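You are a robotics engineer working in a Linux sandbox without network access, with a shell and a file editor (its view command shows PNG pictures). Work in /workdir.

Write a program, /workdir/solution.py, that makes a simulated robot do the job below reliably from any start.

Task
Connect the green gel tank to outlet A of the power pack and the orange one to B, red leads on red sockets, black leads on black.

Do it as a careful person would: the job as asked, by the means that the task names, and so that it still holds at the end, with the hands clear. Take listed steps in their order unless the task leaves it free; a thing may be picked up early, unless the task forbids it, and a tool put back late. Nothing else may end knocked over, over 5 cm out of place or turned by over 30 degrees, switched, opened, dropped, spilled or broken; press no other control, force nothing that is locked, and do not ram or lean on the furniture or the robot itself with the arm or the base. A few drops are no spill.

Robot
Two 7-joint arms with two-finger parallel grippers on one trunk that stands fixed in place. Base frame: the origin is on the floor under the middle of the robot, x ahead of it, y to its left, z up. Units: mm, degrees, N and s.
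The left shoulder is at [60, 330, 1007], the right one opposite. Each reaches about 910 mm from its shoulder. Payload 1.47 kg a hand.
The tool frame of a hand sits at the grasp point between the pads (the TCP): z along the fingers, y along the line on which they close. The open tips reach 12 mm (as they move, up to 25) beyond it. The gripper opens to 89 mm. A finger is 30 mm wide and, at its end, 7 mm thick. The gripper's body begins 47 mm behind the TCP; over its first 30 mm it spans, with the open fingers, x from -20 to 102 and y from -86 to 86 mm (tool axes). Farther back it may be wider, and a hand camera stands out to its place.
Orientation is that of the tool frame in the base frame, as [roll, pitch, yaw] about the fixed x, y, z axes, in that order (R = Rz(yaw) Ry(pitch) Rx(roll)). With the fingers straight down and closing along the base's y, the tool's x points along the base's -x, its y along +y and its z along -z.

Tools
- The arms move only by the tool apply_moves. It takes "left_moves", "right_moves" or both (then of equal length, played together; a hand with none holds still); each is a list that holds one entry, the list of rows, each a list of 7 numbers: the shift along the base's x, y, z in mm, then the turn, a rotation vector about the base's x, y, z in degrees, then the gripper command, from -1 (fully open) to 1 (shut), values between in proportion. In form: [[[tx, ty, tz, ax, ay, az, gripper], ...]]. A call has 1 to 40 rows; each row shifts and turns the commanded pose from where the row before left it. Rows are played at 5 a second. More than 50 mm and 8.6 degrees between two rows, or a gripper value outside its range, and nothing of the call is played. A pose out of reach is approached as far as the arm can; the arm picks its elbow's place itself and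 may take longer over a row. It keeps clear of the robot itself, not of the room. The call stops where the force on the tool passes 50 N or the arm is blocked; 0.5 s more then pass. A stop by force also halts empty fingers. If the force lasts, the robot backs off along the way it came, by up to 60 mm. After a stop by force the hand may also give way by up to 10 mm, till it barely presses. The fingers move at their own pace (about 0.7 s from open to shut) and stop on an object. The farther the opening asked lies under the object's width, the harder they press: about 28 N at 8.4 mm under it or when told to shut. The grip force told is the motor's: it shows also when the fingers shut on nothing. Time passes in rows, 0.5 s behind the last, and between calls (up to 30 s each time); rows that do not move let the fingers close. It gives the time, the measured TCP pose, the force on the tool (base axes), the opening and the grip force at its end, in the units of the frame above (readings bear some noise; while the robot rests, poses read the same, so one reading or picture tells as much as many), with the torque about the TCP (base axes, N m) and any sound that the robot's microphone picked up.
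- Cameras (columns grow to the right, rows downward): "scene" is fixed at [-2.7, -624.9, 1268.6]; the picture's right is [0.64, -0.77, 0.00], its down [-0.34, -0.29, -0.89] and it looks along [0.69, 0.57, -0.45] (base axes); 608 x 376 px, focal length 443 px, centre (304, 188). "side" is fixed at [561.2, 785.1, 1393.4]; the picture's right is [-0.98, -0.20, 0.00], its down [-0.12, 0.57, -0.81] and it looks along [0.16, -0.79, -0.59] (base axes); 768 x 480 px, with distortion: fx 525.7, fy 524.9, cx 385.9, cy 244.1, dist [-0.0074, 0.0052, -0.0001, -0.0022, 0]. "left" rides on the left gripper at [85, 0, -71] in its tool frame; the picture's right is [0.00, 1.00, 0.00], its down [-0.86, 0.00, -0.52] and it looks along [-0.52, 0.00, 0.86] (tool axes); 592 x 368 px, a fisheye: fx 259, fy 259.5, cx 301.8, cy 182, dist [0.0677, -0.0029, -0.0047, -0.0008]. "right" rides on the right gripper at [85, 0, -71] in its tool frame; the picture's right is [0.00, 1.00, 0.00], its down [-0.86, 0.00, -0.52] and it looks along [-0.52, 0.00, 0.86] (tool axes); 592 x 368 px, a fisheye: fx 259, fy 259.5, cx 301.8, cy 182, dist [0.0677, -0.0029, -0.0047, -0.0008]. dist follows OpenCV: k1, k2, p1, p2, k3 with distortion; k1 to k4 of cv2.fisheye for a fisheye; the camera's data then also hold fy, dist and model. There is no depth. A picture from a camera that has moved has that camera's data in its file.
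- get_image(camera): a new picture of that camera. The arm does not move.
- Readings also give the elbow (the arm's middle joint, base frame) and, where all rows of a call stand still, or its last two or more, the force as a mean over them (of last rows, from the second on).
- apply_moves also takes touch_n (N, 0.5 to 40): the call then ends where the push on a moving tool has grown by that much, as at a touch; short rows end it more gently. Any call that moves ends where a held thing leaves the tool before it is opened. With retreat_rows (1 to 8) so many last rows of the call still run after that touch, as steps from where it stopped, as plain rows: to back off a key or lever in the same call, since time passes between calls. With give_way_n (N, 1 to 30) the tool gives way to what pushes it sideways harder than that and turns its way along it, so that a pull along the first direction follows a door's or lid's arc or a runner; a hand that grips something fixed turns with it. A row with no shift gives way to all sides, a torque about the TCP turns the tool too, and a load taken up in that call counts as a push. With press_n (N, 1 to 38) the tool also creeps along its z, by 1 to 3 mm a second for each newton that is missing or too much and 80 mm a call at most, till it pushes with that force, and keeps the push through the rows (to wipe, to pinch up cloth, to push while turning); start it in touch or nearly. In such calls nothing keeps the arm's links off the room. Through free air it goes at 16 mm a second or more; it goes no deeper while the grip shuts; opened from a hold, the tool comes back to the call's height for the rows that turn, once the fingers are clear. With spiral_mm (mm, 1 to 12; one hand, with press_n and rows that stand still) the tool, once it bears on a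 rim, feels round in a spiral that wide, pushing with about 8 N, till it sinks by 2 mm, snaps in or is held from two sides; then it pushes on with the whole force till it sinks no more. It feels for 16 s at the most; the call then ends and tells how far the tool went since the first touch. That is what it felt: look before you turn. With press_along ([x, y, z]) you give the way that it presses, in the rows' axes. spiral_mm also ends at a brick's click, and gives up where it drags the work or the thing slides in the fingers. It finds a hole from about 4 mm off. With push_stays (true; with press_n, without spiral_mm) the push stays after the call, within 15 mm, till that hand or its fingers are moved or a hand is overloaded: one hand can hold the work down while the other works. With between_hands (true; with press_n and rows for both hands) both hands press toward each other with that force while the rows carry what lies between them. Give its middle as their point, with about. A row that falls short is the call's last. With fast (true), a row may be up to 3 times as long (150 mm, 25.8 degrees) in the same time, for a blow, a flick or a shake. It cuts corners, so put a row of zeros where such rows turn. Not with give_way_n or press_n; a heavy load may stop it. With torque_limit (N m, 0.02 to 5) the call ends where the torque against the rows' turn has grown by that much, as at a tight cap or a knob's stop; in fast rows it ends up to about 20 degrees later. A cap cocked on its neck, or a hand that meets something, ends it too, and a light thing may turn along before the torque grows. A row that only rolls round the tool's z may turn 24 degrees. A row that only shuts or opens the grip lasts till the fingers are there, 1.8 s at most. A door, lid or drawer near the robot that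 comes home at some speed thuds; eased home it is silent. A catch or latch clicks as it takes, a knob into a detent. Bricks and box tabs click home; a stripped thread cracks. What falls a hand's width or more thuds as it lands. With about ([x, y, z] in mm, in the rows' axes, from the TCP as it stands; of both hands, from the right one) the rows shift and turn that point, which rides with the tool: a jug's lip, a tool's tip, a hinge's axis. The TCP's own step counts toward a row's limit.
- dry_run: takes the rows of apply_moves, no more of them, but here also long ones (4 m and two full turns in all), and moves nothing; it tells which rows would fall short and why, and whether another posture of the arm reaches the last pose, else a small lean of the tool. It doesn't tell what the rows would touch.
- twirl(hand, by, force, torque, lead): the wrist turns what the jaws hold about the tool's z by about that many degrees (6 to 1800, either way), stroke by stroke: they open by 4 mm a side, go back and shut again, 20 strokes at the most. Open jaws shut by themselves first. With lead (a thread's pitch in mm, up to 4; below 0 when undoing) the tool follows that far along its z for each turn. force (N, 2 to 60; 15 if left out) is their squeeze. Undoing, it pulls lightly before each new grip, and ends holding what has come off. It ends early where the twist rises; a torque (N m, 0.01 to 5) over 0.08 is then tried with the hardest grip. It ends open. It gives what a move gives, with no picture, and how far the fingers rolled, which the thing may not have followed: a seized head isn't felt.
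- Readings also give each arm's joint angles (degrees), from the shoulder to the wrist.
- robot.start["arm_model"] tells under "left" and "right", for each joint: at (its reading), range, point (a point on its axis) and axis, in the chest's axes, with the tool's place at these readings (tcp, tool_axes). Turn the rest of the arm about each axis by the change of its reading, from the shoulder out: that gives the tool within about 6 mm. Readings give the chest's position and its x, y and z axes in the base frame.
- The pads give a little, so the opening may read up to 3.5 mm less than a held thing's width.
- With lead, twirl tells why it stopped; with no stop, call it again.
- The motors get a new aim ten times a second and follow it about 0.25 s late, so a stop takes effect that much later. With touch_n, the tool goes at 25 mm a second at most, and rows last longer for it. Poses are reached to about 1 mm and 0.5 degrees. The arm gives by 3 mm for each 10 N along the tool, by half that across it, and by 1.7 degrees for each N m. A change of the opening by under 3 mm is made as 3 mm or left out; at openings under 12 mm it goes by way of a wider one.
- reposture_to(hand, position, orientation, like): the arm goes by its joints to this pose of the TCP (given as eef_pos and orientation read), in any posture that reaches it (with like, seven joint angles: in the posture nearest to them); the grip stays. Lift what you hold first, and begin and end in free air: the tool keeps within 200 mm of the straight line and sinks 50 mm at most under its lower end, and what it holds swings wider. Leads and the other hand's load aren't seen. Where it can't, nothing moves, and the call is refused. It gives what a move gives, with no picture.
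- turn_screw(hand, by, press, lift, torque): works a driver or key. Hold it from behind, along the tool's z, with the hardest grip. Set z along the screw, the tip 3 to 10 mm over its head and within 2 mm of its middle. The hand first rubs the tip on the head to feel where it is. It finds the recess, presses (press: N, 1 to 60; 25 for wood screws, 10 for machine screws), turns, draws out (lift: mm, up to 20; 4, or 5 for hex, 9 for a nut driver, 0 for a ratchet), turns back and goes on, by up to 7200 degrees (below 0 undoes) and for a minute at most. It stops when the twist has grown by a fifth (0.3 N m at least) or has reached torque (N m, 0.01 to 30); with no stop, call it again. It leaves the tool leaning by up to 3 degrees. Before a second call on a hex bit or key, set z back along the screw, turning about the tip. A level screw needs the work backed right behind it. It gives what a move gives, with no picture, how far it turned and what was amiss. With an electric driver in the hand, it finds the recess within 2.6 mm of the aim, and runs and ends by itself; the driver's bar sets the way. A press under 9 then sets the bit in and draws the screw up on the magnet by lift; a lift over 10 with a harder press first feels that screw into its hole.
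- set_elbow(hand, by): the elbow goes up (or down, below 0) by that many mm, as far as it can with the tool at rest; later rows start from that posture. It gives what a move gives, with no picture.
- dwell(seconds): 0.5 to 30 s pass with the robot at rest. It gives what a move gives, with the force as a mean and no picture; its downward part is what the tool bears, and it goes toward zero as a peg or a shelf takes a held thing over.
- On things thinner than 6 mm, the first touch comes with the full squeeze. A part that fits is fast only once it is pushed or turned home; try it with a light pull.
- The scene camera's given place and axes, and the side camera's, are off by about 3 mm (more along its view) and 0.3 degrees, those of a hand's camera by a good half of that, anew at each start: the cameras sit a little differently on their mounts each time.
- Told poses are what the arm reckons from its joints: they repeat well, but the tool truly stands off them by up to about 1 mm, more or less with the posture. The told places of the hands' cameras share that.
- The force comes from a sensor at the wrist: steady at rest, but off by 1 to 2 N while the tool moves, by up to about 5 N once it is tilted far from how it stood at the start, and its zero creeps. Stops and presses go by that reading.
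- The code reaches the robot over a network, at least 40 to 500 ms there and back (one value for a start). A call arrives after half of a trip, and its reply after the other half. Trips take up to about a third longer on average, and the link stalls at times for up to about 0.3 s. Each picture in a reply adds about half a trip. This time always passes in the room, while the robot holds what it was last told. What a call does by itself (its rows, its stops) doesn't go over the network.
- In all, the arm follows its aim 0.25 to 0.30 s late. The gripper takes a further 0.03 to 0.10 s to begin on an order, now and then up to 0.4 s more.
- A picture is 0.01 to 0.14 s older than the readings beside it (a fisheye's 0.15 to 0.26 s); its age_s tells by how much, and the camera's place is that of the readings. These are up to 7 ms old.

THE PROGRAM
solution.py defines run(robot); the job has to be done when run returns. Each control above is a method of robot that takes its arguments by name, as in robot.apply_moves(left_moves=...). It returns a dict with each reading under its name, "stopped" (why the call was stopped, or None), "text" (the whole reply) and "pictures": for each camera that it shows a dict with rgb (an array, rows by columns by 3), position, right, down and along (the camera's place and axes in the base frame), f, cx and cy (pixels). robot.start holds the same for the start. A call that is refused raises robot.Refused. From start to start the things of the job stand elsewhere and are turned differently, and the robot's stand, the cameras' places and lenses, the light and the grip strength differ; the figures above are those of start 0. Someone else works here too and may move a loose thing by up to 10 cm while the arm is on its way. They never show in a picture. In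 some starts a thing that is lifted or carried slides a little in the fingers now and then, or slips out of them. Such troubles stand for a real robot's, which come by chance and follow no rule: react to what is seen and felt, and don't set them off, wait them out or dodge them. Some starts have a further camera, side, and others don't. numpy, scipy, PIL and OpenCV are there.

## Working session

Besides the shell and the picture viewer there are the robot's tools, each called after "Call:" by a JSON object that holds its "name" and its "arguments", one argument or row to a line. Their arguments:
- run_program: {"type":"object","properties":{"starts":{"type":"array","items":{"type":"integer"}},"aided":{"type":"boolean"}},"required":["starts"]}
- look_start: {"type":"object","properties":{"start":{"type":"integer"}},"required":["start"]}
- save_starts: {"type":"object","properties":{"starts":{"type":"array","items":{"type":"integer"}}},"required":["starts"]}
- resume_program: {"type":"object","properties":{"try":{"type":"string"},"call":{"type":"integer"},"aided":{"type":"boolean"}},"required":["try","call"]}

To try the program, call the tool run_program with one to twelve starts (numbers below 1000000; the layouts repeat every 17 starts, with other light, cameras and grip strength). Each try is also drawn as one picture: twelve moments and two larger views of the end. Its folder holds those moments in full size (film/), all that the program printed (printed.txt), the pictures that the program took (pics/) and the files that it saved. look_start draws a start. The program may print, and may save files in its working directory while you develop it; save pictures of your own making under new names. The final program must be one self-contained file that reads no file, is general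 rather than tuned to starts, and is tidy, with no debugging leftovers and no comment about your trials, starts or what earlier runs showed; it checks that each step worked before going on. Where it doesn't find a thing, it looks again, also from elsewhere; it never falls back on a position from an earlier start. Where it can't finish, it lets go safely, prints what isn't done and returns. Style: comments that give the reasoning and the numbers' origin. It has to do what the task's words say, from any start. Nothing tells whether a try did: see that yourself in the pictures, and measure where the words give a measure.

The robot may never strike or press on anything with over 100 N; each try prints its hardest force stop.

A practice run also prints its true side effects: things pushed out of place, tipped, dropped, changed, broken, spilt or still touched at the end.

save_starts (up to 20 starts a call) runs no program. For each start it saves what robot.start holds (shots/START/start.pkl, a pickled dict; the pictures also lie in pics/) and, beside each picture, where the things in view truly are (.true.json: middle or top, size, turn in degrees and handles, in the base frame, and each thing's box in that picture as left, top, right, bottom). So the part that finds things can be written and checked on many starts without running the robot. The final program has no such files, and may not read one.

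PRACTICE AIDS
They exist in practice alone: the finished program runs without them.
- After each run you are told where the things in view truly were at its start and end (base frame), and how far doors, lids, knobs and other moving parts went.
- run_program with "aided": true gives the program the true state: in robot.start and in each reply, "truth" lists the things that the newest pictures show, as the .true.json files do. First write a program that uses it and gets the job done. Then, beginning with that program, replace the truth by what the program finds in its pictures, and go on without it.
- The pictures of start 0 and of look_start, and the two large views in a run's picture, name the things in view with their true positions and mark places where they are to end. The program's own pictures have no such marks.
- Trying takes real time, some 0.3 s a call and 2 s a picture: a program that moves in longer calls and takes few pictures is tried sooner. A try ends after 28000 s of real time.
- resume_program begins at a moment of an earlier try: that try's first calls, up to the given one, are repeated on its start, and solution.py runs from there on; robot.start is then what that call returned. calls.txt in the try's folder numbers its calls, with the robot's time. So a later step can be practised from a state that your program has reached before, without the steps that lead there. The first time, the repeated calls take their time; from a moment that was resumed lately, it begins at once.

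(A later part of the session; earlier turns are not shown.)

View /workdir/w/m.png

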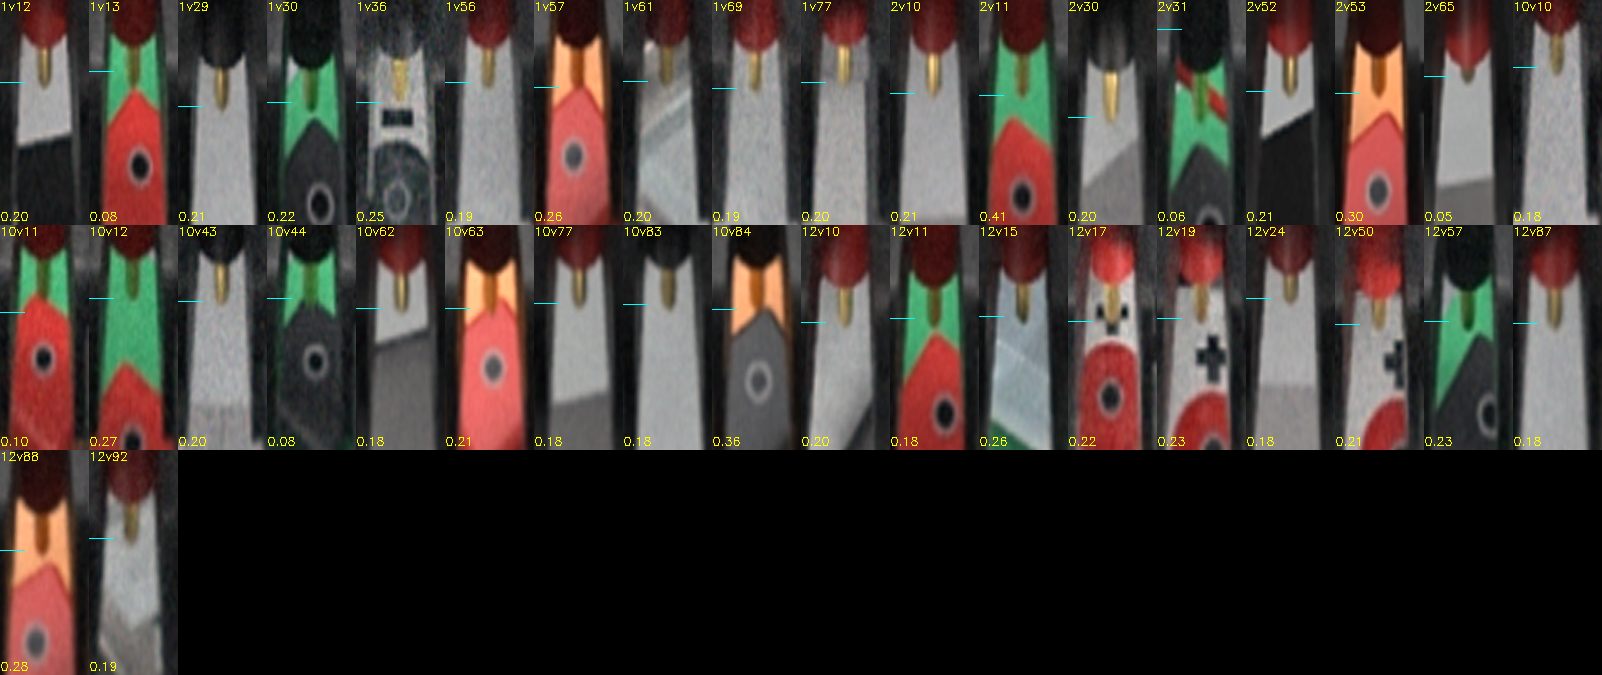

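```bash
cd /workdir && ls && wc -l src/*.py && cat src/10_head.py
```

```text
mk.sh
pics
runs
shots
solution.py
src
start0
w
   59 src/10_head.py
  258 src/20_see.py
  172 src/30_hand.py
  500 src/40_job.py
  989 total
"""Wire two gel tanks to a power pack with four banana leads.

Each hand works the tank on its own side of the pack.  It takes a plug from the table across the
barrel, with its camera on the cable's side, so that pin and socket show between the fingers in one
picture and the camera's errors cancel.  A lead goes to the tank first and then to the pack, which
the other hand holds down.  Units: mm, degrees, N; base frame unless said otherwise.
"""
from collections import namedtuple

import cv2
import numpy as np
from scipy.ndimage import map_coordinates
from scipy.optimize import minimize
from scipy.spatial.transform import Rotation

X, Y, UP = np.eye(3)

# The equipment's sizes, measured in the hand cameras' pictures.  Heights count from the table.
TANK_HALF = (108, 55)
LID_TOP = 62
POST_TOP = 81
POST_ALONG = {'red': 76, 'black': -76}          # from the lid's middle, toward its red end
PACK_HALF = (75, 95)
PACK_TOP = 94
SOCKET_HEIGHT = 42
# Sockets to the left of the middle of the pack's face: outlet A (green tank), outlet B (orange).
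SOCKET_LEFT = {('green', 'black'): 68, ('green', 'red'): 26,
               ('orange', 'black'): -26, ('orange', 'red'): -68}
PIN = 16                # a plug is a 16 mm pin, a 32 mm barrel and a 10 mm sleeve
PLUG_RADIUS = 6
TIP_TO_MIDDLE = 29

# The gripper.  With the jaws nearly shut the fingertips stand 25 mm beyond the TCP.
FINGERTIP = 25
JAWS = 22               # 5 mm of play on each side of a barrel, and narrow enough between leads
# Outline of one finger and its links: (tool z, reach in y beyond the pad, half width in x).
FINGER = ((25, 7, 15), (8, 12, 15), (-22, 19, 15), (-37, 37, 15), (-50, 46, 31), (-77, 46, 31))

Pose = namedtuple('Pose', 'at heading')
Plug = namedtuple('Plug', 'at heading colour score crowd')     # heading: from pin to cable


class Trouble(Exception):
    """A step did not work out; the caller looks again and tries anew."""


def toward(heading):
    return np.array([np.cos(np.radians(heading)), np.sin(np.radians(heading)), 0.0])


def wrap(angle, near=0):
    """The angle, give or take whole turns, that lies within half a turn of `near`."""
    return (angle - near + 180) % 360 - 180 + near


def norm(vector):
    return float(np.linalg.norm(vector))
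```

```bash
cd /workdir && cat src/20_see.py
```

```text
# ---------------------------------------------------------------------------------------- seeing

def finger_points(width):
    """Corners of both fingers' outlines in the tool frame, one array for each finger."""
    return [np.array([(sx * half, side * (width / 2 + y), z) for z, reach, half in FINGER
                      for y in (0, reach) for sx in (-1, 1)]) for side in (-1, 1)]


class View:
    """A hand camera's picture with its fisheye model."""

    def __init__(self, picture, mount, shift, width):
        """`mount` is the camera's told place and axes on the tool, `shift` what it is off by."""
        self.eye = np.array(picture['position'], float)
        self.axes = np.column_stack([picture[k] for k in ('right', 'down', 'along')])
        self.focal = np.array([picture['f'], picture.get('fy', picture['f'])])
        self.centre = np.array([picture['cx'], picture['cy']])
        self.dist = np.array(picture['dist'], float)
        self.tool = self.axes @ mount[1].T
        self.tcp = self.eye - self.tool @ mount[0]
        self.eye += self.tool @ shift
        # Table, floor and walls are grey, so the median tint of the picture is the colour cast.
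        rgb = np.asarray(picture['rgb'], np.float32)
        lit = rgb[rgb.min(axis=2) > 25]
        self.rgb = rgb / np.median(lit / lit.mean(axis=1, keepdims=True), axis=0)
        # The black fingers look like black plugs, so what they cover counts as unseen.
        self.open = np.ones(rgb.shape[:2], np.uint8)
        for finger in finger_points(width):
            for k in range(0, len(finger) - 4, 4):
                corners = self.pixels(self.tcp + finger[k:k + 8] @ self.tool.T)
                cv2.fillConvexPoly(self.open, cv2.convexHull(np.int32(corners)), 0)
        self.open = cv2.erode(self.open, np.ones((7, 7), np.uint8))     # and 3 px of blur

    def pixels(self, points):
        q = (points - self.eye) @ self.axes
        off = np.hypot(q[..., 0], q[..., 1])
        angle = np.arctan2(off, q[..., 2])
        bent = angle * np.polyval([*self.dist[3::-1], 1], angle ** 2)
        pixels = q[..., :2] * (bent / np.maximum(off, 1e-9))[..., None] * self.focal + self.centre
        return np.where(angle[..., None] < 1.5, pixels, pixels * 9)     # the model ends near 90 deg

    def onto(self, point, plane, normal):
        """Where the line of sight through `point` meets the plane through `plane`."""
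        ray = point - self.eye
        return self.eye + ray * ((plane - self.eye) @ normal) / (ray @ normal)


class Chart:
    """A view redrawn true to scale on a plane, with x down the rows and y along the columns."""

    def __init__(self, view, middle, half, step, axes=(X, Y)):
        self.middle, self.step, self.axes = np.array(middle, float), step, np.array(axes)
        self.half = np.round(np.array(half) / step).astype(int)
        rows, columns = np.mgrid[-self.half[0]:self.half[0] + 1, -self.half[1]:self.half[1] + 1]
        points = self.middle + np.dstack([rows, columns]) * step @ self.axes
        pixels = view.pixels(points).astype(np.float32)
        rgb = cv2.remap(view.rgb, pixels, None, cv2.INTER_CUBIC, borderMode=cv2.BORDER_REPLICATE)
        # The offset keeps the grain in dark parts from showing as colour.
        self.red, self.green, self.blue = np.maximum(rgb, 0).transpose(2, 0, 1) + 6
        rim = np.linalg.norm((pixels - view.centre) / view.focal, axis=2) > 1.12    # lens's edge
        self.seen = (cv2.remap(view.open, pixels, None, cv2.INTER_NEAREST) > 0) & ~rim

    def darkness(self, widest):
        """0 to 1: how much darker than their surroundings things up to `widest` across are.

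        Green is used because red and black leads are equally dark in it."""
        size = int(widest / self.step) | 1
        smooth = cv2.GaussianBlur(self.green, (0, 0), 1.2 / self.step)
        ground = cv2.morphologyEx(smooth, cv2.MORPH_CLOSE,
                                  cv2.getStructuringElement(cv2.MORPH_ELLIPSE, (size, size)))
        return np.clip(1 - self.green / ground, 0, 1) * self.seen

    def offsets(self, pattern, turn):
        c, s = np.cos(np.radians(turn)), np.sin(np.radians(turn))
        return pattern[:, :2] @ [[c, s], [-s, c]] / self.step

    def read(self, layer, pattern, pose):
        """The layer's weighted sum under a pattern laid at the given pose."""
        spots = self.half + self.axes @ (pose.at - self.middle) / self.step \
            + self.offsets(pattern, pose.heading)
        return float(map_coordinates(layer, spots.T, order=1) @ pattern[:, 2])

    def response(self, layer, pattern, turn):
        """What `read` gives at every pixel."""
        spots = np.round(self.offsets(pattern, turn)).astype(int)
        reach = np.abs(spots).max(axis=0)
        kernel = np.zeros(2 * reach + 1, np.float32)
        np.add.at(kernel, tuple((spots + reach).T), pattern[:, 2])
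        return cv2.filter2D(np.float32(layer), -1, kernel, borderType=cv2.BORDER_REPLICATE)

    def matches(self, parts, turns=(0,), apart=10):
        """Yields (score, pose) of a thing, the best first.

        Its parts are pairs of layer and pattern.  The weakest part gives the score, so that all
        of them have to be there; all together then settle the pose."""
        best = np.full(self.seen.shape, -np.inf, np.float32)
        best_turn = np.zeros_like(best)
        for turn in turns:
            weakest = np.min([self.response(*part, turn) for part in parts], axis=0)
            best_turn[weakest > best] = turn
            best = np.maximum(best, weakest)

        def pose(x):
            return Pose(self.middle + x[:2] @ self.axes, x[2] if len(turns) > 1 else turns[0])

        while True:
            peak = np.unravel_index(best.argmax(), best.shape)
            start = np.r_[(peak - self.half) * self.step, best_turn[peak]]
            simplex = start + np.vstack([np.zeros(3), np.diag([self.step, self.step, 3])])
            fit = minimize(lambda x: -sum(self.read(*part, pose(x)) for part in parts), start,
                           method='Nelder-Mead', options={'initial_simplex': simplex, 'maxfev': 200})
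            yield float(best[peak]), pose(fit.x)
            cv2.circle(best, (int(peak[1]), int(peak[0])), int(apart / self.step), -9, -1)


def patch(xs, ys, weight, pitch=1.0):
    """Points (x, y, weight) that fill a rectangle and share the weight."""
    x, y = np.meshgrid(*(np.linspace(a, b, int(abs(b - a) / pitch) + 1) for a, b in (xs, ys)))
    return np.column_stack([x.ravel(), y.ravel(), np.full(x.size, weight / x.size)])


def both_sides(xs, ys, weight, pitch=1.0):
    half = patch(xs, ys, weight / 2, pitch)
    return np.vstack([half, half * [1, -1, 1]])


def arc(radii, start, weight, span=60):
    points = [r * toward(a)[:2] for r in radii for a in range(start, start + span, 15)]
    return np.column_stack([points, np.full(len(points), weight / len(points))])


def excess(a, b):
    """By how much one colour channel outweighs another, whatever the brightness."""
    return (a - b) / (a + b)


def lid_pattern():
    """The whole lid, and a 6 mm band on each side of its edge that pins the edge down."""
    long, wide = TANK_HALF
    parts = [patch((-long, long), (-wide, wide), 0.5, 4)]
    for offset, weight in ((-1, 0.125), (1, -0.125)):
        band = np.array([1, 6]) * offset
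        ends = patch(long + band, (-wide, wide), weight / 2, 2)
        parts += [both_sides((-long, long), wide + band, weight, 2), ends, ends * [-1, 1, 1]]
    return np.vstack(parts)


def find_tank(view, colour, middle, half):
    """Score (1: all of it in plain view) and pose of a lid in the plane of `middle`.

    The heading points to the red post."""
    chart = Chart(view, middle, half, 2)
    warm, yellow = excess(chart.red, chart.green), excess(chart.green, chart.blue)
    # The lids reach 0.25 in this measure, their glow on the white pack 0.08.
    tint = np.minimum(warm if colour == 'orange' else -warm, yellow)
    lid = np.clip((tint - 0.12) / 0.05, -1, 1) * chart.seen
    score, tank = next(chart.matches([(lid, lid_pattern())], range(-90, 90, 4)))
    redness = {}
    for heading in (tank.heading, tank.heading + 180):
        post = tank.at + POST_ALONG['red'] * toward(heading) + (POST_TOP - LID_TOP) * UP
        top = Chart(view, post, (9, 9), 1)
        redness[heading] = np.median(excess(top.red, top.green))
    return score, Pose(tank.at, wrap(max(redness, key=redness.get)))


def find_pack(view, middle, half):
    """Score and pose of the pack's top; the heading points from its face to its back.

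    It is known by its vents: six dark lines of 140 mm, from 3 to 53 mm behind the middle."""
    chart = Chart(view, middle, half, 1.25)
    vents = [patch((x - 1, x + 1), (-68, 68), 1 / 6) for x in range(3, 54, 10)]
    ribs = [patch((x - 1, x + 1), (-68, 68), -1 / 7) for x in range(-2, 59, 10)]
    plain = [both_sides((0, 56), (72, 80), -0.15), both_sides((0, 56), (60, 68), 0.15),
             patch((-14, -4), (-68, 68), -0.2), patch((60, 68), (-68, 68), -0.2)]
    return next(chart.matches([(chart.darkness(9), np.vstack(vents + ribs + plain))],
                              np.arange(-45, 46, 1.5)))


# A plug as seen from above, about its middle, with x from the pin to the cable: a dark barrel with
# light flanks that ends at the pin and goes on as a thin cable, and the pin's yellow.
BARREL = np.vstack([patch((-11, 17), (-4.5, 4.5), 1), both_sides((-11, 17), (8, 11), -0.8),
                    both_sides((-26, -15), (3.5, 6), -0.3), patch((20, 40), (-1.5, 1.5), 0.2),
                    both_sides((26, 40), (5, 8), -0.2)])
BRASS = [np.vstack([patch((-27, -15), (-1.2, 1.2), 1), patch((-27, -15), flank, -1)])
         for flank in ((4, 6), (-6, -4))]
CORE = patch((-10, 16), (-4, 4), 1)
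FINGER_ROOM = both_sides((-10, 23), (8.5, 19), 1)


def find_plugs(view, middle, half):
    """The free plugs that lie in the level plane through `middle`, the plainest first."""
    chart = Chart(view, middle, half, 1)
    dark = np.clip((chart.darkness(35) - 0.2) / 0.3, 0, 1)      # a lead gives 0.6, its shadow 0.2
    yellow = np.minimum(chart.red, chart.green) - chart.blue
    brass = np.clip(yellow / cv2.blur(chart.green, (25, 25)), 0, 0.25) * chart.seen * 6
    parts = [(dark, BARREL)] * 2 + [(brass, pattern) for pattern in BRASS]
    plugs = []
    for count, (score, pose) in enumerate(chart.matches(parts, range(-180, 180, 10), apart=11)):
        if score < 0.4 or count == 25:
            return plugs
        redness = chart.read(excess(chart.red, chart.green), CORE, pose)
        if chart.read(dark, CORE, pose) > 0.68 and all(norm(pose.at - p.at) > 9 for p in plugs):
            plugs.append(Plug(*pose, 'red' if redness > 0.25 else 'black', score,
                              chart.read(np.float32(dark > 0.7), FINGER_ROOM, pose)))


def find_hole(view, guess, inward):
    """Score, place and colour of the empty socket near `guess`, on a face square to `inward`.

    Its mouth is a light ring, 2.9 mm in radius, round a dark hole."""
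    across = view.tool[:, 1] - inward * (view.tool[:, 1] @ inward)
    across /= norm(across)
    chart = Chart(view, guess, (22, 18), 0.3, (np.cross(inward, across), across))
    light = np.log(cv2.GaussianBlur(chart.green + chart.blue, (0, 0), 1))
    # Every sixth of the ring has to be lighter than both sides of it, which no edge or letter is.
    sixths = [np.vstack([arc([2.6, 2.9, 3.2], start, 1), arc(beside, start, -1)])
              for start in range(0, 360, 60) for beside in ([0.6, 1.2], [4.6, 5.2])]
    score, hole = next(chart.matches([(light, sixth) for sixth in sixths]))
    redness = chart.read(excess(chart.red, chart.green), arc([5, 6], 0, 1, 360), hole)
    return score, hole.at, 'red' if redness > 0.25 else 'black'


def find_tip(view, guess):
    """Score and place of the held pin's tip, both it and `guess` in the tool frame.

    One view leaves its depth open: it is taken to lie at the guess's tool z."""
    chart = Chart(view, view.tcp + view.tool @ guess, (24, 8), 0.3, view.tool.T[:2])
    # Brass mirrors what is round it, but is always warmer than what it is seen against.
    warmth = excess(chart.red, chart.blue)
    end = np.vstack([patch((0.3, 4), (-1, 1), 1, 0.5), patch((-4, -0.3), (-1, 1), -1, 0.5)])
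    sides = [np.vstack([patch((2, 7), (-1, 1), 1, 0.5), patch((2, 7), ys, -1, 0.5)])
             for ys in ((3, 4), (-4, -3))]
    for score, seen in chart.matches([(warmth, part) for part in (end, end, *sides)], apart=2):
        tip = view.tool.T @ (seen.at - view.tcp)
        if abs(tip[1]) < 2 or score < 0:                # the jaws hold the plug in their middle
            return score, tip


def find_camera_shift(view, width):
    """Score, and the shift of the camera on its mount that makes it see the fingertips in place.

    A camera sits up to 4 mm off, which would use up the play between the jaws and a plug."""
    middle = np.array([13.8, 0, FINGERTIP])     # of the fingertips' corners on the camera's side
    chart = Chart(view, view.tcp + view.tool @ middle, (9, 22), 0.3, view.tool.T[:2])
    end = np.vstack([patch((-2, -0.3), (2, 5), -1, 0.5), patch((0.3, 2), (2, 5), 1, 0.5)])
    pad = np.vstack([patch((-8, -1), (1, 2.7), -1, 0.5), patch((-8, -1), (-1.3, 0.4), 1, 0.5)])
    edges = [(edge + [0, width / 2, 0]) * [1, side, 1] for edge in (end, pad) for side in (-1, 1)]
    score, seen = next(chart.matches([(np.log(chart.green), edge) for edge in edges]))
    return score, middle - view.tool.T @ (seen.at - view.tcp)


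def nearest_point(*sights):
    """The point nearest to some (eye, point) lines of sight, and by how much they miss it."""
    across = [np.eye(3) - np.outer(p - eye, p - eye) / norm(p - eye) ** 2 for eye, p in sights]
    point = np.linalg.solve(sum(across), sum(m @ eye for m, (eye, _) in zip(across, sights)))
    return point, sum(norm(m @ (point - eye)) for m, (eye, _) in zip(across, sights))
```

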